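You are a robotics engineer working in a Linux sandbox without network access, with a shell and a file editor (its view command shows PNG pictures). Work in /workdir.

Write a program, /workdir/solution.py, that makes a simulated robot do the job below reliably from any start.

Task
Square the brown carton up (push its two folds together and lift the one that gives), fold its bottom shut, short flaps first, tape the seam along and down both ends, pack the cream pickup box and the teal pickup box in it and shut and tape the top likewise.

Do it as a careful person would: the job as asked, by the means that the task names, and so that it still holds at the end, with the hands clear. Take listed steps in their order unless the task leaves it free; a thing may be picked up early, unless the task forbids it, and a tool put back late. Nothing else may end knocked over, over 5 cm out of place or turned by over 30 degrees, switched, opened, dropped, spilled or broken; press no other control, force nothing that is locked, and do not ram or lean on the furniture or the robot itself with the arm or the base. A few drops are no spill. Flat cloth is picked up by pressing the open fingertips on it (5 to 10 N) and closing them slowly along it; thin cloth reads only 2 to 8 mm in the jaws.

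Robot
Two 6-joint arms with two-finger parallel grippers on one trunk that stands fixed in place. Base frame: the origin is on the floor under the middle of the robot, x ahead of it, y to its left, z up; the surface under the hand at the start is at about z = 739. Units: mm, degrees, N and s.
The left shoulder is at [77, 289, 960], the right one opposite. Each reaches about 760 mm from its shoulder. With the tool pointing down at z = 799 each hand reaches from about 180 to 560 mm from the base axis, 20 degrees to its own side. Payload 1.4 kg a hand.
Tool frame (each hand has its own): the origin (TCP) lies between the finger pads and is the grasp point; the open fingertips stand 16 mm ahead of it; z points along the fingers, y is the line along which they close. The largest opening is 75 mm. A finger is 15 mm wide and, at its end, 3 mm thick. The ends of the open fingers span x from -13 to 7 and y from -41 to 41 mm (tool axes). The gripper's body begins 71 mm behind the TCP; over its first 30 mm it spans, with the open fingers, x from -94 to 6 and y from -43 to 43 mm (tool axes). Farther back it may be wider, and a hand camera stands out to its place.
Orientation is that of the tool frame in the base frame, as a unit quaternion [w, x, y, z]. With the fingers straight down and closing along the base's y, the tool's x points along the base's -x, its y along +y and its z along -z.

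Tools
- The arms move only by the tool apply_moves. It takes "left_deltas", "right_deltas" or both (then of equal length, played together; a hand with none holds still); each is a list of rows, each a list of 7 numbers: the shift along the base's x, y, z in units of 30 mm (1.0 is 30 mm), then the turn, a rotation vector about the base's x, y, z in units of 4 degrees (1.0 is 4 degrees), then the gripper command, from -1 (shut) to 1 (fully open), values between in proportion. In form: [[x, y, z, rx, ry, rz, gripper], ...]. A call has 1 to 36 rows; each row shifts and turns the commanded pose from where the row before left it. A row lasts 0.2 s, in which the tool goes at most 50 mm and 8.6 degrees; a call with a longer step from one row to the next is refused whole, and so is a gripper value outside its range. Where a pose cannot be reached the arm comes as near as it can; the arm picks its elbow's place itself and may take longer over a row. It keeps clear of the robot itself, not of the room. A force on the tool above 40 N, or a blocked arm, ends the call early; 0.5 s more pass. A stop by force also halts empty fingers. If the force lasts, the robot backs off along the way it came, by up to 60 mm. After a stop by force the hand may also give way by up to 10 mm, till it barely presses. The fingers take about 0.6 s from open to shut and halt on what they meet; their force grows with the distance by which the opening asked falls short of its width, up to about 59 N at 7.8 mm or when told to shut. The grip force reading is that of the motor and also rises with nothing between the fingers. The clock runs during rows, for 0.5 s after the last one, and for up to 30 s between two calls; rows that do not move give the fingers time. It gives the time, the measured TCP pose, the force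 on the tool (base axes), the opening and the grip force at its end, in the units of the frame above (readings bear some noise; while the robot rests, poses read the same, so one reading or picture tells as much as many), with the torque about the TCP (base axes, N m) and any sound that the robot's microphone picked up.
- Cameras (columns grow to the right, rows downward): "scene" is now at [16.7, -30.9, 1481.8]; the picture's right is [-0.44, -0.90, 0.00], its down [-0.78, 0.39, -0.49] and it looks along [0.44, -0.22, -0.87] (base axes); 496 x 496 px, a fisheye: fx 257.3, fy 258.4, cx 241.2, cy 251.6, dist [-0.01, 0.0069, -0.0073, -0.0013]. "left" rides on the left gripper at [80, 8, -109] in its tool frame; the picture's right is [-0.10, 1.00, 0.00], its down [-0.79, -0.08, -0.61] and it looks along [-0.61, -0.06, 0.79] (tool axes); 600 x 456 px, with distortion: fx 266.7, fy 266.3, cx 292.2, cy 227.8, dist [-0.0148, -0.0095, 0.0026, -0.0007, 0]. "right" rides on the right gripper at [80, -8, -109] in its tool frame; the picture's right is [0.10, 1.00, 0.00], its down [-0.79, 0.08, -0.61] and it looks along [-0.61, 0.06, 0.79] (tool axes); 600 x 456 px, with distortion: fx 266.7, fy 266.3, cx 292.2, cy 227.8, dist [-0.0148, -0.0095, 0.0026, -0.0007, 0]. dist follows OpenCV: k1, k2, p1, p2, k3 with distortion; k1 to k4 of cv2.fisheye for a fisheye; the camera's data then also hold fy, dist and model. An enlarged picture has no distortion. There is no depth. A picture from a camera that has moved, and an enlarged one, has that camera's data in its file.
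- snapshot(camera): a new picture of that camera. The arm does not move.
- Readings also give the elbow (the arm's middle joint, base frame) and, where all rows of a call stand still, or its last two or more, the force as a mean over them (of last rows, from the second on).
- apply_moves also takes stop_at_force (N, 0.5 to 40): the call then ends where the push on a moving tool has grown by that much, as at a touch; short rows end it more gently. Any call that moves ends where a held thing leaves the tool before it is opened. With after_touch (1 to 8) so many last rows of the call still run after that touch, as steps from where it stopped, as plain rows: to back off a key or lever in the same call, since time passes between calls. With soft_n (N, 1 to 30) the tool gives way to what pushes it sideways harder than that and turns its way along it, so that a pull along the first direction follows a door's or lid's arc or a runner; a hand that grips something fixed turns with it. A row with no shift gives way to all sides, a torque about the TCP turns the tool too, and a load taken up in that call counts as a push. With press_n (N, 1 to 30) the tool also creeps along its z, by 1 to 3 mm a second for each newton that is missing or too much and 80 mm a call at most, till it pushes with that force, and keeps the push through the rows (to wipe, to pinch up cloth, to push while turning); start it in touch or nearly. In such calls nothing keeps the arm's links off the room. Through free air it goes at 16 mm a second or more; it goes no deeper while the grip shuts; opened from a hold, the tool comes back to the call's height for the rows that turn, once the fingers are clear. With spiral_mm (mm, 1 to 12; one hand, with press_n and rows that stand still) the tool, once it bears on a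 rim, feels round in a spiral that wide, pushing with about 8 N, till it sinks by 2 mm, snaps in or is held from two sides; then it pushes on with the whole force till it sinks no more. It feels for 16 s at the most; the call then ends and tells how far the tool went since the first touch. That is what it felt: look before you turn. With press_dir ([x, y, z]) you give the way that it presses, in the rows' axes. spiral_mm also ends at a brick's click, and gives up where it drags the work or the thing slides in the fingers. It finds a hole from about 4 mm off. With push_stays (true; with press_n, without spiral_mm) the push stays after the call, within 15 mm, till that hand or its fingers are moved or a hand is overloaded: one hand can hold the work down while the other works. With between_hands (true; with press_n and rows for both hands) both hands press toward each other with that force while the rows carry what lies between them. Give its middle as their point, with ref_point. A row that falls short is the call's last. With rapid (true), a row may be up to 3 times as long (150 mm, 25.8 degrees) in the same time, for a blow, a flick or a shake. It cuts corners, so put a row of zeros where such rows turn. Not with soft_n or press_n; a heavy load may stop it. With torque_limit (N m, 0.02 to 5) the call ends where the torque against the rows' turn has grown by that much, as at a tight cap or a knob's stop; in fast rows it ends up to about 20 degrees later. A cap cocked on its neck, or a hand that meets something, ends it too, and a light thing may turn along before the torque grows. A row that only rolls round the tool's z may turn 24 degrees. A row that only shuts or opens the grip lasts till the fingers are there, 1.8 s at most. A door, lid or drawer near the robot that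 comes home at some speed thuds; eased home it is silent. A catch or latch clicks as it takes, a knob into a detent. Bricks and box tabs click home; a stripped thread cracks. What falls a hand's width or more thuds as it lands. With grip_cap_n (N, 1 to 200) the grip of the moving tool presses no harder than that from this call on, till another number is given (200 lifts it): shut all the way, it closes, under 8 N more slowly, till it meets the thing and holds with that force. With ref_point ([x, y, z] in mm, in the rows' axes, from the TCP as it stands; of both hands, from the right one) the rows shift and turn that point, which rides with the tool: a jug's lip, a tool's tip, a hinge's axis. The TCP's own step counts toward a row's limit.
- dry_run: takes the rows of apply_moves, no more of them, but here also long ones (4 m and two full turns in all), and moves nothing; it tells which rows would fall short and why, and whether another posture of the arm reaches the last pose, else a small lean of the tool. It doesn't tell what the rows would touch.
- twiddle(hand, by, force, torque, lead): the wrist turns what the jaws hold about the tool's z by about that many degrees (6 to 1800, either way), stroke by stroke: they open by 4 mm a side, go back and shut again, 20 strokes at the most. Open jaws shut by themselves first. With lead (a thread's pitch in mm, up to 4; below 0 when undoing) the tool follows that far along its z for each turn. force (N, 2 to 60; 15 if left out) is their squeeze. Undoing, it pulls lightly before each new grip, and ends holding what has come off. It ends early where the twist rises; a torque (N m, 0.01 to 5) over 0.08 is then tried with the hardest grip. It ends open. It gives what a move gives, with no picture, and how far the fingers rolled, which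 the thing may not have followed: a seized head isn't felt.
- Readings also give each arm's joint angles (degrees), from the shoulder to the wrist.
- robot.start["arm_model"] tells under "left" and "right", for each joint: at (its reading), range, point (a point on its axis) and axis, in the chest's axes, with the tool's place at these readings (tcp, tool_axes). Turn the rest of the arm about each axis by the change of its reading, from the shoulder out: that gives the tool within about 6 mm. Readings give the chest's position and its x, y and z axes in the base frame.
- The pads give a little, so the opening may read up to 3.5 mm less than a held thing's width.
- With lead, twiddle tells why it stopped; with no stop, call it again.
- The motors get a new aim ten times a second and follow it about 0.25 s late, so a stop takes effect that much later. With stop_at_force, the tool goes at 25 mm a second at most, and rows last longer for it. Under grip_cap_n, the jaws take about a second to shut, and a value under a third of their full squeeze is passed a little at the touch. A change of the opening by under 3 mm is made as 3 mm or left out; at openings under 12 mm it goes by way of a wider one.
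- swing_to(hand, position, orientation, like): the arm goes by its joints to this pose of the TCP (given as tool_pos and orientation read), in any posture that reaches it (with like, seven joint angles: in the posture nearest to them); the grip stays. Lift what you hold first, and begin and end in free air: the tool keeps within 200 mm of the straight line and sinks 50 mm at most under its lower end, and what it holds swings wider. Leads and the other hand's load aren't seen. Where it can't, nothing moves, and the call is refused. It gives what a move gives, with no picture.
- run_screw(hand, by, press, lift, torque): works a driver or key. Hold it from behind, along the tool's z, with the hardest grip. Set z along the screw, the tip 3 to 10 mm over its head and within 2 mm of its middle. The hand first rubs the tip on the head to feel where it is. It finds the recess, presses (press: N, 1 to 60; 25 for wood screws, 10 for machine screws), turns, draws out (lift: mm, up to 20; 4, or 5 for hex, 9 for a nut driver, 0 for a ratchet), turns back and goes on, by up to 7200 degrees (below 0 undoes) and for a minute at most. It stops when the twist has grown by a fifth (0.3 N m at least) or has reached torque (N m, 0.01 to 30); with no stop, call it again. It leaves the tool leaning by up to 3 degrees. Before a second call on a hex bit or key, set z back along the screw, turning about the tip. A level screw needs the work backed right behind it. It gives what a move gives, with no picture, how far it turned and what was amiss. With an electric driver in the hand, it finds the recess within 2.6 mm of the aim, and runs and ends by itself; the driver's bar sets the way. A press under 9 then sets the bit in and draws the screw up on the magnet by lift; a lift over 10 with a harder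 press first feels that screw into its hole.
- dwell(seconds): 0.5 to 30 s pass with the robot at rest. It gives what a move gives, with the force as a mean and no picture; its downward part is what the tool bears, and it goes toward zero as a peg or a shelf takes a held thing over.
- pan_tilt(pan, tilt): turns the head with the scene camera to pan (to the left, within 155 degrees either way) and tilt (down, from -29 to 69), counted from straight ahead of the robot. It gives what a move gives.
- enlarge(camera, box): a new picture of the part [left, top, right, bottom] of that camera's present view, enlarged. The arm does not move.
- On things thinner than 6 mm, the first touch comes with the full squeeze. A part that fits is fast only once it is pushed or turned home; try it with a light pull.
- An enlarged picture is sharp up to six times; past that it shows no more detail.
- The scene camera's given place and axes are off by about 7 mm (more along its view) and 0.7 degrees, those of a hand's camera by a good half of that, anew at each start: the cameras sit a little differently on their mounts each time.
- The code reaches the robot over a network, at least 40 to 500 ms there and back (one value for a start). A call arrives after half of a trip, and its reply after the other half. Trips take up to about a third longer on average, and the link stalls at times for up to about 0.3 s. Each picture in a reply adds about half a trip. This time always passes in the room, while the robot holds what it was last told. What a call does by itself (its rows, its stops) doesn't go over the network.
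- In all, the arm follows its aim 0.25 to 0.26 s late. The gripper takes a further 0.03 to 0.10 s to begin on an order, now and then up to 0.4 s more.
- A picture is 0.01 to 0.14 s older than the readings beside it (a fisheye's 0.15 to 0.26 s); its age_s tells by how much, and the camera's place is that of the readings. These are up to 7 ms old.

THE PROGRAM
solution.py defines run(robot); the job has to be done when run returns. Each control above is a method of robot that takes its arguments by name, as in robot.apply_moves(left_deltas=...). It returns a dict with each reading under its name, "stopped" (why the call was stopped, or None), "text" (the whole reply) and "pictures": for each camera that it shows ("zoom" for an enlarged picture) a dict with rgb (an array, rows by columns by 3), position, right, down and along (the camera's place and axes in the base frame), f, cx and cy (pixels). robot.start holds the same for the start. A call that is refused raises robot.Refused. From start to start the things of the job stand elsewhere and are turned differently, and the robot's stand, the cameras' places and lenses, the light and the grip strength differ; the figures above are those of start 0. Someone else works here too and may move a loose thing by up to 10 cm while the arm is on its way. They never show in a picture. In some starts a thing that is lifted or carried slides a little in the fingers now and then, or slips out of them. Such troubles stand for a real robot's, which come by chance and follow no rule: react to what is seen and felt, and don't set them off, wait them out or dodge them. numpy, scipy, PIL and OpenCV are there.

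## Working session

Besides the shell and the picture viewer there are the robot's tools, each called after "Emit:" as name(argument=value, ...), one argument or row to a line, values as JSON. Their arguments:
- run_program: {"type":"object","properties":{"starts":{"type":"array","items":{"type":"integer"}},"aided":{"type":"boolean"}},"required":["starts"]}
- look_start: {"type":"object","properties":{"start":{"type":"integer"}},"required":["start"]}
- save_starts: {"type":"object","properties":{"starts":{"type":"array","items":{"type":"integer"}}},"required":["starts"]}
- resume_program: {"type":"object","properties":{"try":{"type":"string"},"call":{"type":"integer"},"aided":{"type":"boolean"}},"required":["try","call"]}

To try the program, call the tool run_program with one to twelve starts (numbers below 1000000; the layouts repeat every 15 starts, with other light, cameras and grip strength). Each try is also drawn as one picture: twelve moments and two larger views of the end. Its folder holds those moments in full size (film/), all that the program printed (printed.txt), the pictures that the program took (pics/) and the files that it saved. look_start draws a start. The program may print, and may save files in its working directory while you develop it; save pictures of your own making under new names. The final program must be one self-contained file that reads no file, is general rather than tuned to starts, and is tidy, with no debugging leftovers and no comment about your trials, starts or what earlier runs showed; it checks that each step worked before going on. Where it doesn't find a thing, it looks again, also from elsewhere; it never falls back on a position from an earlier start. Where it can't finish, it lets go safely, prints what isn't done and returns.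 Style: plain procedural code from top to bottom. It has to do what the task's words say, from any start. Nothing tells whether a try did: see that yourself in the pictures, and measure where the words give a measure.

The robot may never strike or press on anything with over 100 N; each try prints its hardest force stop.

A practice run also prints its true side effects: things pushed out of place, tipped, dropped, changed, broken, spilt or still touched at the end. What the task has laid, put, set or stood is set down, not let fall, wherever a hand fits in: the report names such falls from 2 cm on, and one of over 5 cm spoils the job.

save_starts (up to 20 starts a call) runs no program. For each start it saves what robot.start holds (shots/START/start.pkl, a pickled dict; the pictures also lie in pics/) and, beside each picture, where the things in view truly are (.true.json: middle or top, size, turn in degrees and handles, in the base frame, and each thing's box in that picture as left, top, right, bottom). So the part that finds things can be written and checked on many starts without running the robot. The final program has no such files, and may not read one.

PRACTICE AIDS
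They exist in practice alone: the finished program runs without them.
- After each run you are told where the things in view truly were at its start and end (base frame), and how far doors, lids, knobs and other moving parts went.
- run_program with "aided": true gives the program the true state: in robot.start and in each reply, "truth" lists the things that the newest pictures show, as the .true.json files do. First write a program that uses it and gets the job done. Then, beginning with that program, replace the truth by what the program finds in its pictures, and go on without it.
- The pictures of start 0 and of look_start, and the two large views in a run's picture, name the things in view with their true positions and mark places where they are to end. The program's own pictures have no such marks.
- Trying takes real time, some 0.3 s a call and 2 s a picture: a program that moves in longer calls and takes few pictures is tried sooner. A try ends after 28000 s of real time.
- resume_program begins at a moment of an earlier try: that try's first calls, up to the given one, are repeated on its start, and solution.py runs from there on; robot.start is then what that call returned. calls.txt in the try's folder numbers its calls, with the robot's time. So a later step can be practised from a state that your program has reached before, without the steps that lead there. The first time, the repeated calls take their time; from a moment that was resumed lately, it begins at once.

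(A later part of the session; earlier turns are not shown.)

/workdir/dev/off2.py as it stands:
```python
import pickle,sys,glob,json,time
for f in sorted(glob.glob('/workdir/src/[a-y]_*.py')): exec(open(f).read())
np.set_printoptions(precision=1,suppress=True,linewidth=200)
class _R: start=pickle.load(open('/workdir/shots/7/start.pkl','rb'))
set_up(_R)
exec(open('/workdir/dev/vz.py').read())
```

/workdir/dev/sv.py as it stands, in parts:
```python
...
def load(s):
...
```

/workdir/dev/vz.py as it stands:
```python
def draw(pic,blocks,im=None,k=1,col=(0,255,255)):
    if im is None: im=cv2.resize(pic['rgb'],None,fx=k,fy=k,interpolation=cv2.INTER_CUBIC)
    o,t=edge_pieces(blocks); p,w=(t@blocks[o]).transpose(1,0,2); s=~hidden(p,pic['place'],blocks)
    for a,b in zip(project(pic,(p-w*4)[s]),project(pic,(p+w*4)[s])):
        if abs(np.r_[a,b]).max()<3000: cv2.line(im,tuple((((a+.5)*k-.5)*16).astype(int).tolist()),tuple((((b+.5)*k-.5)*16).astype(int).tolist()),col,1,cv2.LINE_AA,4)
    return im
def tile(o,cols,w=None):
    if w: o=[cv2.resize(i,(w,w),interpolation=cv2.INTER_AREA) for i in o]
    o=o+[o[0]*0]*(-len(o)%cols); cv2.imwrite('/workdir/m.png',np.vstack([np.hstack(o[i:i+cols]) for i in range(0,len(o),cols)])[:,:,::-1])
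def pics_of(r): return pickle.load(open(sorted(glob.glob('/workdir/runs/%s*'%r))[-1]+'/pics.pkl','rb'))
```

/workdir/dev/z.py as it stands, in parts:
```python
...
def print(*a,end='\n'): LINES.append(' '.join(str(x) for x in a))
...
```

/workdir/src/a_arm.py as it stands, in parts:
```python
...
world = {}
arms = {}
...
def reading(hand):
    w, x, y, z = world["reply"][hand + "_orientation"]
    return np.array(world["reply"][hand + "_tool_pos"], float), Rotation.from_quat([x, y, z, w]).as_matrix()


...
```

```bash
cd /workdir; cat src/d_see.py src/e_take.py; cat dev/z.py
```

```text
# ---------------------------------------------------------------- the things

TABLE = 739                                        # roughly; it is measured in the survey
LENGTH, WIDTH, BOARD, FLAP = 200, 140, 3.5, 71     # the carton, measured inside
LONG_HINGE, SHORT_HINGE = 45.5, 41.5               # from the middle of the walls
BOXES, BOX_WEIGHT, BOX_SQUEEZE = ("cream box", "teal box"), 1.2, 12


def carton_blocks(middle, axes, corner, flaps):
    """The carton's walls and flaps. The flaps' angles run short, short, long, long, first at the upper end."""
    blocks, sides = [], (heading(corner), X)
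    for i, (kind, sign) in enumerate(itertools.product((0, 1), (1, -1))):
        along, hinge, span = sides[kind], (SHORT_HINGE, LONG_HINGE)[kind], (WIDTH, LENGTH)[kind]
        out = np.cross(along, Z) * sign * (1, -1)[kind]
        wall = sides[1 - kind] * sign * (LENGTH, WIDTH)[kind] / 2 + out * BOARD / 2
        blocks.append([wall, along * span / 2, Z * hinge, out * BOARD / 2])
        for up, angle in ((Z, flaps[i]), (-Z, flaps[4 + i])):
            way, face = up * cos(angle) - out * sin(angle), out * cos(angle) + up * sin(angle)
            blocks.append([wall + up * hinge + way * FLAP / 2, along * (span / 2 - 3), way * FLAP / 2, face * BOARD / 2])
    return placed(np.array(blocks), middle, axes)


def lying_carton(values):
    """x, y, z: the table under the middle of the lower wall; yaw; the walls' angle."""
    axes = turn(values[3] * Z) @ turn(90 * X)
    middle = values[:3] + axes @ (Y * BOARD + heading(values[4]) * WIDTH / 2)
    return carton_blocks(middle, axes, values[4], open_flaps())


def open_flaps():
    """The flaps' angles before the end that is next has been folded."""
    return np.repeat([0, 90 * world["taped ends"]], 4)


def standing_carton(values):
    """x, y, z: the middle of the walls; yaw; the walls' angle; the eight flaps' angles."""
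    return carton_blocks(values[:3], turn(values[3] * Z), values[4], values[5:])


def pickup_box(values):
    """x, y, z: under its middle; yaw; length, width, height."""
    return block(values[:3] + Z * values[6] / 2, turn(values[3] * Z), values[4:])[None]


def leaflet(values):
    """x, y, z: the middle of its front's lower edge; yaw; how far it leans back."""
    axes = turn(values[3] * Z) @ turn(values[4] * Y)
    return block(values[:3] + axes[:, 2] * 152, axes, (1, 423, 304))[None]


def ring(middle, radius, count):
    return [block(middle + radius * heading(a), turn(a * Z), (0.4, 6.3 * radius / count, 0.4)) for a in np.arange(count) * 360 / count]


# The gun's frame lies in the middle of its handle: x toward the roller, y toward the roll, z up as it lies on its side.
ROLLER, HUB, GUN_HEIGHT, GUN_WEIGHT, GUN_MASS_AT = np.array([233, -33, 0]), np.array([127, 27, 0]), 29, 5.1, np.array([100, 15, -3])
GUN = np.array([block([1.5, 0, 0], np.eye(3), (129, 22, 30)), *ring(HUB + 25 * Z, 37, 12), *ring(HUB + 25 * Z, 53.5, 16),
                *ring(ROLLER + 24 * Z, 11, 8)])


def placed(blocks, middle, axes):
    return blocks @ axes.T + np.outer([1, 0, 0, 0], middle)


def lying_gun(values):
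    """x, y, z: the table under the middle of its handle; yaw."""
    return placed(GUN, values[:3] + Z * GUN_HEIGHT, turn(values[3] * Z))


def arm_blocks():
    """Rough blocks round the arms, for telling what they hide."""
    blocks = []
    for hand in HANDS:
        p, axes = where(hand)
        parts = [block([-44, 0, -86], np.eye(3), (100, 90, 36)), block([-44, 0, -150], np.eye(3), (64, 64, 100))]
        parts += [block([x, side * (gap(hand) + y) / 2, z], np.eye(3), (length, y, 42))
                  for side in (-1, 1) for x, y, z, length in ((-14, 12, -5, 42), (-35, 26, -47, 76))]
        blocks += list(placed(np.array(parts), p, axes))
        joints = forward(hand, inverse(hand, p, axes)[0])[2]
        blocks += [block((a + b) / 2, frame(b - a, unit([1, 2, 3])), (70, 70, norm(b - a) + 50)) for a, b in zip(joints[1:3], joints[2:4])]
    return blocks


# ---------------------------------------------------------------- finding them

def on_table(place):
    """The point of the table's top under a place."""
    return np.array([place[0], place[1], world["table"] @ [place[0], place[1], 1]])


def colours(pic, points):
    return np.log(sample(pic["rgb"], project(pic, points)) + 15.0)


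def right_way_round(values, pic):
    """The flat carton as given or turned end for end, whichever has its slits where the picture is dark."""
    def lightness(option):
        along, across = heading(option[3]), heading(option[3] + 90)
        slits = [sheet(option[:3] + along * 30 + across * side * 52 + Z * 10, along, across * side, 21, 55) for side in (-1, 1)]
        return sum(profile.min() - np.median(profile) for profile in (colours(pic, slit).mean((0, 2)) for slit in slits))

    return min(values, np.r_[values[:3] + WIDTH * heading(values[3]), wrap(values[3] + 180), values[4:]], key=lightness)


def box_colour(values, pic):
    along, across = heading(values[3]), heading(values[3] + 90)
    top = np.median(colours(pic, sheet(values[:3] - along * 42 - across * 20 + Z * values[6], along, across, 84, 40)), (0, 1))
    round_it = np.median(colours(pic, values[:3] + np.array([[85 * heading(a) for a in range(0, 360, 5)]])), (0, 1))
    red, _, blue = top - round_it
    return "teal box" if blue - red > 0.55 and red < 0 else "cream box" if blue > 0.12 and red > -0.05 else None


def find_boxes(pic, level):
    for _ in range(8):
        box = search(pickup_box, np.array([440, -170, level, 0, 96, 52, 34.5]), 260, range(-90, 90, 6), [pic], 5)
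        box, share = refine(pickup_box, box, [4, 4, 0, 3, 2, 1, 1], [pic], (5, 2, 0))
        if share > 0.35 and box_colour(box, pic):
            things.setdefault(box_colour(box, pic), box)
        if all(name in things for name in BOXES):
            return
        pic = without(pic, pickup_box(box))
    raise Failed("the two pickup boxes were not found")


def survey(views):
    """Finds the leaflet, the flat carton, the tape gun and the two boxes, and from them the table's top."""
    things.clear()
    stand = search(leaflet, np.array([620, 50, TABLE, 0, 30]), 220, range(-24, 25, 4), [from_above([850, 50, TABLE], 520)], 8)
    stand = things["leaflet"] = refine(leaflet, stand, [10, 10, 10, 3, 2], views[:2] + views[12:18])[0]
    pic = without(from_above([420, 60, TABLE], 400), leaflet(stand))
    flat = search(lying_carton, np.array([400, 100, TABLE, 0, 2]), 240, range(-180, 180, 4), [pic], 8)
    flat = right_way_round(refine(lying_carton, flat, [6, 6, 6, 3, 0], [pic])[0], pic)
    flat = things["carton"] = refine(lying_carton, flat, [6, 5, 8, 2, 0], views)[0]
    pic = without(from_above([420, 400, flat[2]], 360), leaflet(stand), lying_carton(flat))
    gun = search(lying_gun, np.array([380, 430, flat[2], 0]), 240, range(-180, 180, 4), [pic], 8)
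    things["gun"], share = refine(lying_gun, gun, [6, 6, 0, 3], [pic])
    if share < 0.35:
        raise Failed("the tape gun was not found")
    find_boxes(without(from_above([440, -170, flat[2]], 340), leaflet(stand), lying_carton(flat)), flat[2])
    for name, model in (("gun", lying_gun), *zip(BOXES, [pickup_box] * 2)):
        closer, share = refine(model, things[name], [3, 3, 4, 1, 1, 1, 0.5][:len(things[name])], views, (5, 2, 0))
        if share > 0.3:
            things[name] = closer
    feet = np.array([values[:3] for values in things.values() if abs(values[2] - flat[2]) < 9])
    world["table"] = np.linalg.lstsq(np.r_[feet * [1, 1, 0] + Z, [120 * X, 120 * Y]], np.r_[feet[:, 2], 0, 0], rcond=None)[0]
    world["middle"] = np.clip(stand[0] + stand[1] * np.tan(np.radians(stand[3])) - 190, 350, 410)


def sight(model, values, spread, hand=None, known=()):
    """Fits a model to a new picture, both where it is expected and wherever it may have been moved to."""
    points = corners(model(values))
    middle = points.mean(0)
    pic = from_above(middle, norm(points - middle).max() + 90, hand)
    stayed, share = refine(model, values, spread, [pic])
    moved = search(model, stayed, 130, values[3] + np.arange(-45, 46, 5), [without(pic, *known)])
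    if norm(moved[:2] - stayed[:2]) > 6 or abs(moved[3] - stayed[3]) > 4:
        moved, better = refine(model, np.r_[moved[:4], values[4:]], spread, [pic])
        if better > 1.15 * share:
            return moved, better, pic
    return stayed, share, pic


def measure(name, model, spread, hand=None):
    """Brings a thing's values up to date. If it is not seen, the free hands make way and the head looks again."""
    for _ in range(3):
        known = [pickup_box(things[box]) for box in BOXES if box != name and name in BOXES]
        values, share, pic = sight(model, things[name], spread, hand, known)
        if share > (0.22 if name == "carton" else 0.3):
            seen = BOXES[box_colour(values, pic) == BOXES[1]] if name in BOXES else name
            things[seen] = values
            if seen == name:
                return values
        park(*[h for h in HANDS if not arms[h]["goal"][3].any() and not arms[h]["load"][0]])
        hand = None
    raise Failed("the %s was lost from sight" % name)


def recognise(options):
    """Measures the carton as that one of several (model, values) which a new picture bears out best. Returns its index."""
    park(*HANDS)
    pic = from_above(on_table(things["carton"]) + Z * 70, 330)
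    fits = []
    for model, values in options:
        found = search(model, values, 160, values[3] + np.arange(-36, 37, 6), [pic])
        fits.append(refine(model, found, ([6, 6, 0, 3, 6] + [6] * 8)[:len(values)], [pic]))
    best = int(np.argmax([share for _, share in fits]))
    things["carton"] = fits[best][0]
    measure("carton", options[best][0], ([3, 3, 0, 1, 2] + [4] * 8)[:len(things["carton"])])
    return best


def carton_moved(model):
    """Looks whether the carton is still where the hands are about to take it."""
    before = things["carton"]
    return norm(measure("carton", model, ([3, 3, 0, 1, 1] + [1] * 8)[:len(before)])[:4] - before[:4]) > 8


# ---------------------------------------------------------------- taking and putting down the boxes and the gun

def raised(waypoint, height, opening=None):
    return waypoint[0] + Z * height, waypoint[1], opening, NO_PUSH


def take(name, model, hand, grasp, opening, widths, squeeze):
    """Grips a thing on the table at grasp(its values), after a last look from close by."""
    for _ in range(6):
        before = things[name]
        fly(**{hand: raised(grasp(before), 85, opening)})
        values = measure(name, model, [5, 5, 1.5, 3, 0, 0, 0][:len(before)], hand)
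        if norm(where(hand)[0] - raised(grasp(values), 85)[0]) > 20 or abs(values[3] - before[3]) > 8:
            continue
        move(**{hand: raised(grasp(values), 45)})
        move(**{hand: grasp(values)}, speed=70)
        if where(hand)[0][2] < grasp(values)[0][2] + 5:
            move(**{hand: [shifted(hand, opening=0)] * 8}, grip_cap_n=squeeze)
            if widths[0] < gap(hand) < widths[1]:
                return
        move(**{hand: [shifted(hand, opening=opening)] * 3 + [raised(grasp(values), 85)]})
    raise Failed("the %s could not be gripped" % name)


def let_go(hand, place, opening):
    """Lowers what a hand holds till it stands, and draws the open hand up."""
    move(**{hand: raised(place, 12)}, speed=90)
    move(**{hand: raised(place, 0)}, speed=30)
    arms[hand]["load"] = 0, TCP
    move(**{hand: [raised(place, -1)] * 2 + [raised(place, -1, opening)] * 4})
    move(**{hand: raised(place, 85)}, grip_cap_n=200)


def shift_thing(name, model, hand, grasp, goal, load, opening, widths, squeeze):
    """Carries a thing to another place on the table and sees that it is there."""
    for _ in range(3):
        take(name, model, hand, grasp, opening, widths, squeeze)
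        arms[hand]["load"] = load
        height = 15 if name == "gun" else 45
        move(**{hand: [shifted(hand, Z * height), raised(grasp(goal), height)]}, speed=90)
        let_go(hand, grasp(goal), opening)
        things[name] = goal
        values = measure(name, model, [5, 5, 0, 4, 0, 0, 0][:len(goal)], hand)
        if norm(corners(model(values)).mean(0) - corners(model(goal)).mean(0)) < 20 and abs(values[3] - goal[3]) < 10:
            return
    raise Failed("the %s could not be put in its place" % name)


def box_grasp(values, tilt=0):
    """Across the box, with the camera toward the end that suits the right arm."""
    radial = azimuth(from_shoulder("right", values))
    return aim(values[:3] + Z * (values[6] - 3), leaning(heading(radial + wrap(values[3] - radial, 180)), tilt), at=TCP)


def shift_box(name, goal):
    tilt = max(range(0, 41, 8), key=lambda t: min(20, margin("right", [raised(box_grasp(things[name], t), h) for h in (0, 85)])))
    shift_thing(name, pickup_box, "right", lambda values: box_grasp(values, tilt), goal, (BOX_WEIGHT, TCP), 75, (44, 58), BOX_SQUEEZE)


def gun_grasp(values, backward=True):
    """On the handle, close to the roll; for taping, the camera is toward the roll."""
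    along = heading(values[3])
    return aim(values[:3] + along * 48 + Z * (GUN_HEIGHT - 8), leaning(-along, -15), at=TCP) if backward else \
        aim(values[:3] + along * 35 + Z * (GUN_HEIGHT - 8), leaning(along, 28), at=TCP)


def gun_load(grasp):
    p, axes = grasp(np.zeros(4))[:2]
    return GUN_WEIGHT, axes.T @ (GUN_MASS_AT + Z * GUN_HEIGHT - p)


def shift_gun(goal):
    def grasp(values):
        return gun_grasp(values, backward)

    backward = min(margin("left", [raised(gun_grasp(values), h) for h in (0, 85)]) for values in (things["gun"], goal)) > 5
    shift_thing("gun", lying_gun, "left", grasp, goal, gun_load(grasp), 52, (17, 26), 200)


# ---------------------------------------------------------------- making room

def bare_table(pic, own):
    """The part of a picture that shows bare table, going by the colour round the part `own`."""
    mix = np.array([[0.1, 0.1, 0.1], [1, -1, 0], [0, 1, -1]]).T
    fine, coarse = (np.log(rgb + 15.0) @ mix for rgb in (cv2.GaussianBlur(pic["rgb"], (0, 0), 1.2), cv2.medianBlur(pic["rgb"], 25)))
    usual = np.median(coarse[(cv2.dilate(own.astype(np.uint8), np.ones((41, 41))) > 0) & ~own], 0)
    return (norm(fine - coarse) < 0.08) & (norm(coarse - usual) < 0.16) | own


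def free_place(name, model, needed, elbow_room, suits):
    """The nearest place for a thing that is bare, outside the needed areas and suits; where it lies, if that will do."""
    values = things[name]
    foot, middle = corners(model(values)) * [1, 1, 0] + Z * values[2], values[:3]
    pic = from_above(middle, 340)
    taken = np.any([outline(pic, area * [1, 1, 0] + Z * values[2], 0) for area in needed], 0)
    if suits(values) and not (taken & outline(pic, foot, 0)).any():
        return values
    covered = ~bare_table(pic, outline(pic, np.r_[corners(model(values)), foot], 12))
    shifts = sheet(np.array([340, 340, 0]), -Y * 340 / 56, -X * 340 / 56, 112, 112)
    options = []
    for twist in range(-90, 91, 10):
        shape = outline(pic, (foot - middle) @ turn(twist * Z).T + middle, 10)
        overlap = sum(cv2.filter2D(np.float32(mask), -1, np.float32(part))[::5, ::5]
                      for mask, part in ((taken, shape), (covered, shape | outline(pic, middle[None], elbow_room))))
        costs = norm(shifts) + abs(twist) + 2 * overlap
        options += [(cost, *shift, twist) for cost, shift in zip(costs[costs < 1000], shifts[costs < 1000])]
    for _, *shift, twist in sorted(options):
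        goal = np.r_[on_table(middle + shift), values[3] + twist, values[4:]]
        if suits(goal):
            return goal
    raise Failed("there is no room to put the %s aside" % name)


def flat_middle(values):
    return values[:3] + heading(values[3]) * WIDTH / 2


def next_slide(values):
    """The flat carton's values along its next slide toward the place for squaring, and the line across which it is held."""
    rest = wrap(-90 - values[3])
    lines = [line for line in (0, 180, 90, -90) if abs(wrap(line - rest)) < 56]
    twist, line = max(((np.clip(rest, -48 - wrap(line - rest), 48 - wrap(line - rest)), line) for line in lines),
                      key=lambda option: option[0] * rest)
    way = (on_table([world["middle"], -22]) - flat_middle(values)) * (1 if twist == rest else 0.5)
    return [np.r_[flat_middle(values) + s * way - heading(values[3] + s * twist) * WIDTH / 2, values[3] + s * twist, values[4]]
            for s in np.linspace(0, 1, 7)], line


def slide_grip(values, line, out=0, up=0, squeeze=0, down=0):
    """Both hands' fingertips at opposite edges of the flat carton."""
    across, half = heading(values[3] + line), (LENGTH + WIDTH) / 2 if line % 180 == 0 else LONG_HINGE + FLAP
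    grip = []
    for hand, side in SIDE.items():
        edge = flat_middle(values) - side * across * half
        if side * cos(line) < -0.5:
            edge = edge + WIDTH * (heading(values[3]) * (cos(values[4]) - 1) + Z * max(0, sin(values[4] - 6)))
        away = from_shoulder(hand, edge)
        axes = frame(leaning(unit(away), np.interp(norm(away), [370, 560], [10, 50]))[:, 2], side * (Y - across))
        grip.append(aim(edge - side * across * out + Z * up, axes, 0, side * across * squeeze - Z * down, HEEL))
    return grip


def make_room():
    """Moves the gun and the boxes out of the carton's way, and turns the gun so that it can be taken for taping."""
    needed, values = [corners(block([world["middle"], 43, 0], np.eye(3), (240, 514, 1))[None])], things["carton"]
    for _ in range(4):
        path, line = next_slide(values)
        needed += [corners(block(flat_middle(step), turn(step[3] * Z), (360, 253, 1))[None]) for step in path]
        needed += [corners(block(tip[0], np.eye(3), (50, 50, 1))[None]) for step in path[::6] for tip in slide_grip(step, line, 20)]
        values = path[-1]
    world["gun's place"] = things["gun"]
    goal = free_place("gun", lying_gun, needed, 85, lambda v: margin("left", [raised(gun_grasp(v), h) for h in (0, 150)]) > 8)
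    if goal is not things["gun"]:
        shift_gun(goal)
        park("left")
    for name in sorted(BOXES, key=lambda box: things[box][1]):
        goal = free_place(name, pickup_box, needed, 52, lambda v: v[0] > 235 and 180 < norm(from_shoulder("right", v)) < 470)
        if goal is not things[name]:
            shift_box(name, goal)
            park("right")


def off_middle(values):
    """How far the lying carton is from the place for squaring; up to 1 will do."""
    return max(abs(wrap(values[3] + 90)) / 7, norm(flat_middle(values)[:2] - [world["middle"], -15]) / 22)


def slide_carton():
    """Slides the flat carton between the fingertips to the middle, with its folds to the left and right."""
    for _ in range(7):
        values = measure("carton", lying_carton, [8, 8, 0, 4, 0])
        if off_middle(values) < 1:
            return
        path, line = next_slide(values)
        fly(**dict(zip(HANDS, slide_grip(values, line, 18, 75))))
        if carton_moved(lying_carton):
            continue
        move_both([slide_grip(values, line, 18, 15)])
        move_both([slide_grip(values, line, 18, 0, 0, 3), slide_grip(values, line, 0, 0, 3, 3), slide_grip(values, line, 0, 0, 7, 3)], speed=40)
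        move_both([slide_grip(step, line, 0, 0, 7, 1.5) for step in path], speed=80)
        move_both([slide_grip(path[-1], line, 0, 0, 2, 1), slide_grip(path[-1], line, 15, 5), slide_grip(path[-1], line, 18, 75)], speed=100)
        things["carton"] = path[-1]
    raise Failed("the flat carton could not be slid to the middle")


import pickle,copy,sys,traceback
np.set_printoptions(precision=1,suppress=True,linewidth=200)
LOG=[]; TR={}; PICS=[]
def _log():
    LOG.append((world['reply']['time'],copy.deepcopy(arms),copy.deepcopy({k:({**v,'rgb':np.zeros((496,1,1),np.uint8)} if k=='wide' else v) for k,v in world.items() if k not in('robot','reply','cloud')}),{k:v for k,v in world['reply'].items() if k not in('pictures','truth')},copy.deepcopy(things)))
_send=send
def send(rows,**k):
    ok=_send(rows,**k); _log()
    for l in world['reply']['text'].split('\n'):
        if 'short' in l or 'sound' in l or 'heard' in l or 'stopped' in l: print('  !!',l[:170])
    return ok
_move=move
def move(left=None,right=None,**k):
    for h,p in zip(HANDS,(left,right)):
        if p:
            a=arms[h]['goal']; w=(99,)
            for i,b in enumerate(p if isinstance(p,list) else [p]):
                for s in (.5,1):
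                    q,m=inverse(h,a[0]+s*(b[0]-a[0]),turn(s*turn_of(b[1]@a[1].T))@a[1])
                    if m<w[0]: w=(round(float(m)),h,i,q.round())
                a=b
            if w[0]<2: print('!!! reach',w,[(f.name,f.lineno) for f in traceback.extract_stack()[-3:-1]])
    return _move(left,right,**k)
_picture=picture
def picture(r):
    t=r.get('truth')
    if t is not None:
        world['seen']={x['name'].replace('brown carton ',''):x for x in t}; TR.update(world['seen'])
    return _picture(r)
_look=look
def look(at,radius):
    p=_look(at,radius); PICS.append({**p,'truth':world.get('seen'),'time':world['reply']['time'],'hands':{h:(*where(h),gap(h)) for h in HANDS},'by':traceback.extract_stack()[-2].name}); return p
def truth(tag,at,radius=200):
    look(at,radius); N=world.get('seen',{})
    s=' '.join('%s=%.0f'%(''.join(w[0] for w in k.split()),v['now']) for k,v in sorted(N.items()) if 'now' in v and abs(v['now'])>2.5 and k not in('back wall','right wall'))
    c=N.get('brown carton'); print('  T',tag,s,('C %s yaw %s tilt %s'%(np.array(c['centre'],int),c.get('yaw'),c.get('tilt')) if c else ''))
def show(*hs,at=TIP): print('t%.0f'%world['reply']['time'],*[x for h in hs or HANDS for x in (h[0],where(h,at).round(),pushing(h,at).round())],end='')
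_measure=measure
def measure(*a):
    v=_measure(*a); _log(); return v
def resume(robot):
    set_up(robot); arms.update({h:{'stand':np.zeros(3),**a} for h,a in RES[1].items()}); world.update(RES[2]); things.update(RES[4] if len(RES)>4 else {})
    if 'wide' not in world: world['wide']=head_corrected(picture(robot.snapshot(camera='scene')),world['head error'])
def run(robot):
    try: main(robot)
    finally: pickle.dump(LOG,open('log2.pkl','wb')); pickle.dump(PICS,open('pics.pkl','wb'))
_sight=sight
def sight(model,*a):
    v,s,p=_sight(model,*a); FITS.append((len(PICS)-1,model.__name__,v)); N=world.get('seen') or {}
    tr=' '.join('%s=%.0f'%(''.join(w[0] for w in k.split()),x['now']) for k,x in sorted(N.items()) if 'now' in x and abs(x['now'])>2.5 and k not in('back wall','right wall')) if 'carton' in model.__name__ else ''
    PICS[-1]['fit']=(model.__name__,v.copy(),model(v)); LINES.append('t%.0f #%d %s %s %.2f %s'%(world['reply']['time'],len(PICS)-1,model.__name__[:9],' '.join('%.0f'%x for x in v),s,tr)); return v,s,p
FITS=[]; LINES=[]
_look_from=look_from
def look_from(hand):
    p=_look_from(hand)
    if 'table' in world: PICS.append({**hand_corrected(p,arms[hand]),'time':world['reply']['time'],'by':hand})
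    return p
import builtins
def print(*a,end='\n'): LINES.append(' '.join(str(x) for x in a))
def run(robot):
    try: main(robot)
    except Exception as e: LINES.append(traceback.format_exc()[-700:] if not isinstance(e,Failed) else 'FAILED %s'%e); builtins.print(LINES[-1][-200:])
    finally:
        for p in PICS: p.pop('edges',0)
        pickle.dump(LOG,open('log2.pkl','wb')); pickle.dump(PICS,open('pics.pkl','wb')); open('lines.txt','w').write('\n'.join(LINES)+'\n')
```

```bash
cd /workdir; cat dev/hm.py dev/t5.py dev/dry.py dev/t4.py
```

```text
def hand_points(hand,g=0):
    P=[]
    for t in np.linspace(0,1,9):
        for x in np.linspace(-13-72*t,7-7*t,5):
            for sd in(-1,1): P+=[(x,sd*(g/2+3+25*t),16-81*t),(x,sd*g/2,16-81*t)]
    P+=[(x,y,z) for x in np.linspace(-94,6,6) for y in np.linspace(-43,43,5) for z in(-71,-86,-101)]
    P+=[(-44+31*cos(a),31*sin(a),z) for a in range(0,360,45) for z in range(-200,-100,20)]
    P+=[(x,0,-109+z) for x in range(-10,80,10) for z in(-4,4)]
    P+=[np.array([80,8*SIDE[hand],-109])+turn(-38*Y)@[a,b,c] for a in(-13,13) for b in(-13,13) for c in(-13,13)]
    return np.array(P,float)
def arm_points(hand,w,g=0):
    P=w[0]+hand_points(hand,g)@w[1].T; J=forward(hand,inverse(hand,*w[:2])[0])[2]
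    L=np.vstack([np.linspace(J[i],J[i+1],8) for i in(1,2,3)])
    return np.vstack([P]+[L+36*d for d in np.r_[np.eye(3),-np.eye(3)]])
exec(open('dry.py').read())
things['held gun']=np.zeros(4); arms['left']['load']=gun_load(gun_grasp)
for x in (350,410):
 for z in (116,47):
  for y,a in ((30,46),(30,40),(30,52),(0,46),(60,46)):
    v=np.array([x,y,735+z,a,90.]); o=[]
    for hp in (10,35):
      R=pts('right',on_seam(v,hp,2)); 
      for w in ((-140,-50,0),(-116,-5,0),(-100,16,0),(-60,12,5)):
        L=pts('left',rolling(v,*w)); D=norm(L[:,None]-R); i,j=np.unravel_index(D.argmin(),D.shape); o.append('%.0f%s'%(D.min(),'a' if j>len(R)-145 else 'h'))
      o.append('m%.0f |'%inverse('right',*on_seam(v,hp,70)[:2])[0][2])
    print(x,z,y,a,*o)
exec(open('/workdir/dev/off2.py').read()); exec(open('/workdir/dev/hm.py').read()); import traceback
world.update(table=np.array([0,0,735.]),middle=float(sys.argv[1]) if len(sys.argv)>1 else 410)
things.update({'gun':np.array([420,430,735,-48.]),'cream box':np.array([455,-342,735,0,96,52,35.]),'teal box':np.array([400,-251,735,-70,96,52,35.])})
for h in HANDS: arms[h]['goal']=posture(h,PARK)
def where(h,at=None): p,a=arms[h]['goal'][:2]; return (p,a) if at is None else p+a@at
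def pushing(h,at=None): return arms[h]['goal'][3][:3]
def gap(h): return {'left':21.6,'right':51}[h] if arms[h]['goal'][2]==0 else arms[h]['goal'][2]
def wait(s): pass
def measure(n,*a): return things[n]
def see_flaps(e,d): things['carton']=np.r_[things['carton'][:5],e,things['carton'][9:]]; return np.array(e)
def recognise(o): things['carton']=o[-1][1]; park(*HANDS); return len(o)-1
def depth(P,B):
    n=norm(B[:,1:]); return (n-abs(np.einsum('pbi,bki->pbk',P[:,None]-B[:,0],B[:,1:]/n[...,None]))).min(2).max()
def fly(**g): move(**{h:by_joints(h,w) for h,w in g.items()},free=True)
def pts(h,w):
    P=arm_points(h,w,w[2])
    if h=='left' and arms[h]['load'][0]:
        G=np.vstack([GUN[:,0]*[1,1,s] for s in(1,-1.15)]+[corners(GUN[:1])]); p,a=in_hand(np.zeros(4)); P=np.r_[P,w[0]+(p+G@a.T)@w[1].T]
    return P
def move(left=None,right=None,free=False,**k):
    paths={h:p if isinstance(p,list) else [p] for h,p in zip(HANDS,(left,right)) if p}; W={}
    def warn(key,val,info=''):
        if val>W.get(key,(0,))[0]: W[key]=(round(float(val)),info)
    for i in range(max(map(len,paths.values()))):
        A={h:arms[h]['goal'] for h in HANDS}
        for h,p in paths.items(): b=p[min(i,len(p)-1)]; arms[h]['goal']=(b[0],b[1],A[h][2] if b[2] is None else b[2],b[3])
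        for s in (.33,.66,1):
            P={}
            for h in HANDS:
                a,b=A[h],arms[h]['goal']; w=(a[0]+s*(b[0]-a[0]),turn(s*turn_of(b[1]@a[1].T))@a[1],b[2]); P[h]=pts(h,w)
                if h not in paths: continue
                q,m=inverse(h,*w[:2]); qq=q+GIVE*torques(h,q,b[3])[1]; warn(h+' reach',4-min(m,q[2]-38,(qq-LOW).min(),(HIGH-qq).min()),(i,qq.round())); warn(h+' table',735-P[h][:,2].min()-3,i)
                warn(h+' beam',depth(P[h][:-1],block([50,0,850],np.eye(3),(200,900,110))[None]),i)
                c=things['carton']
                if free: warn(h+' carton',depth(P[h],(standing_carton if len(c)>5 else lying_carton)(c))+12,i)
                warn(h+' leaflet',((P[h][:,0]-world['middle']-170-(P[h][:,2]-735)*.577)*(P[h][:,2]<1005)*(abs(P[h][:,1]-30)<290)).max(),i)
            warn('arms',25-norm(P['left'][::2,None]-P['right'][::2]).min(),i)
    if W: print([(f.name,f.lineno) for f in traceback.extract_stack()[-4:-1] if f.name not in('fly','move_both','park','<module>')],W)
    return True
exec(open('dry.py').read())
things['carton']=np.r_[world['middle'],0,735+116.5,90,90.,np.zeros(8)]
resume=look_from=truth=lambda *a:0
def go(*ws):
    for w in ws: move(left=rolling(things['carton'],*w))
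exec(open(sys.argv[2]).read()); main(0)
```

```bash
cd /workdir/dev; cat > q1.py <<'E'
exec(open('/workdir/dev/off2.py').read())
d=glob.glob('/workdir/runs/059*')[0]
L=pickle.load(open(d+'/log2.pkl','rb'))
for l in L:
    if l[0]>416 and l[0]<440:
        world['reply']=l[3]; arms.update(l[1]); world.update(l[2])
        p,a=reading('left'); c=arms['left']['command']
        print(l[0],p,c[0],[x for x in l[3]['text'].split('\n') if 'short' in x or 'meet' in x or 'stop' in x])
E
python3 q1.py; grep -n "" /workdir/runs/059*/calls.txt | sed -n '1,3p;205,250p' | cut -c1-120
```

```text
419.9 [ 311.9  204.7 1099.7] [ 309.7  200.1 1116.3] ['stops so far: 1, the hardest at 40 N']
422.6 [ 254.8  -57.  1113.5] [ 257.4  -64.4 1159.3] ['stops so far: 1, the hardest at 40 N']
423.4 [ 255.9  -58.1 1114.5] [ 255.9  -58.1 1114.5] ['left hand out of reach, approached as far as the arm can: row 1 (row 1: the arm would meet the other arm; short by 8.0 mm and 0.0 degrees)', 'stops so far: 1, the hardest at 40 N']
425.1 [ 278.1  -67.4 1133.2] [ 278.1  -67.4 1133.2] ['left hand out of reach, approached as far as the arm can: row 5 (row 5: the arm would meet the other arm; short by 5.0 mm and 0.0 degrees)', 'stops so far: 1, the hardest at 40 N']
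428.4 [ 326.4  -47.8 1105.2] [ 333.4  -41.1 1078. ] ['stops so far: 1, the hardest at 40 N']
429.5 [ 328.8  -46.5 1109. ] [ 331.9  -38.7 1109.2] ['stops so far: 1, the hardest at 40 N']
430.5 [ 328.7  -44.8 1110.6] [ 328.9  -40.8 1120.1] ['stops so far: 1, the hardest at 40 N']
431.6 [ 313.6  -59.4 1122.6] [ 309.3  -58.9 1135.2] ['stops so far: 1, the hardest at 40 N']
432.6 [ 307.9  -64.  1130.9] [ 303.1  -63.1 1146.9] ['stops so far: 1, the hardest at 40 N']
434.0 [ 310.3  -62.1 1153.8] [ 306.6  -58.1 1170.3] ['stops so far: 1, the hardest at 40 N']
435.1 [ 322.1  -52.9 1152.9] [ 318.2  -48.5 1166.9] ['stops so far: 1, the hardest at 40 N']
436.5 [ 310.1  -40.8 1109. ] [ 305.7  -37.4 1062.8] ['stops so far: 1, the hardest at 40 N']
438.4 [ 340.4  -18.  1109.2] [ 340.6  -15.1 1065.5] ['stops so far: 1, the hardest at 40 N']
1:1 1.5 s pan_tilt
2:2 4.1 s apply_moves
3:3 4.1 s snapshot
205:205 365.8 s apply_moves
206:206 366.5 s apply_moves
207:207 379.1 s dwell
208:208 383.1 s apply_moves
209:209 386.7 s apply_moves
210:210 386.8 s enlarge
211:211 389.2 s enlarge
212:212 394.1 s apply_moves
213:213 395.3 s apply_moves
214:214 399.1 s apply_moves
215:215 399.1 s enlarge
216:216 400.4 s enlarge
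217:217 405.2 s apply_moves
218:218 405.3 s snapshot
219:219 407.6 s apply_moves
220:220 409.0 s apply_moves
221:221 411.4 s apply_moves
222:222 414.3 s apply_moves
223:223 419.9 s apply_moves
224:224 422.6 s apply_moves
225:225 423.4 s apply_moves
226:226 423.5 s enlarge
227:227 425.1 s apply_moves
228:228 425.1 s enlarge
229:229 428.4 s apply_moves
230:230 428.5 s enlarge
231:231 429.5 s apply_moves
232:232 429.5 s enlarge
233:233 430.5 s apply_moves
234:234 430.6 s enlarge
235:235 431.6 s apply_moves
236:236 431.6 s enlarge
237:237 432.6 s apply_moves
238:238 432.6 s enlarge
239:239 434.0 s apply_moves
240:240 434.1 s enlarge
241:241 435.1 s apply_moves
242:242 435.1 s enlarge
243:243 436.5 s apply_moves
244:244 436.6 s enlarge
245:245 438.4 s apply_moves
246:246 438.4 s enlarge
247:247 442.0 s apply_moves
248:248 445.4 s apply_moves
249:249 445.4 s enlarge
250:250 450.2 s apply_moves
```

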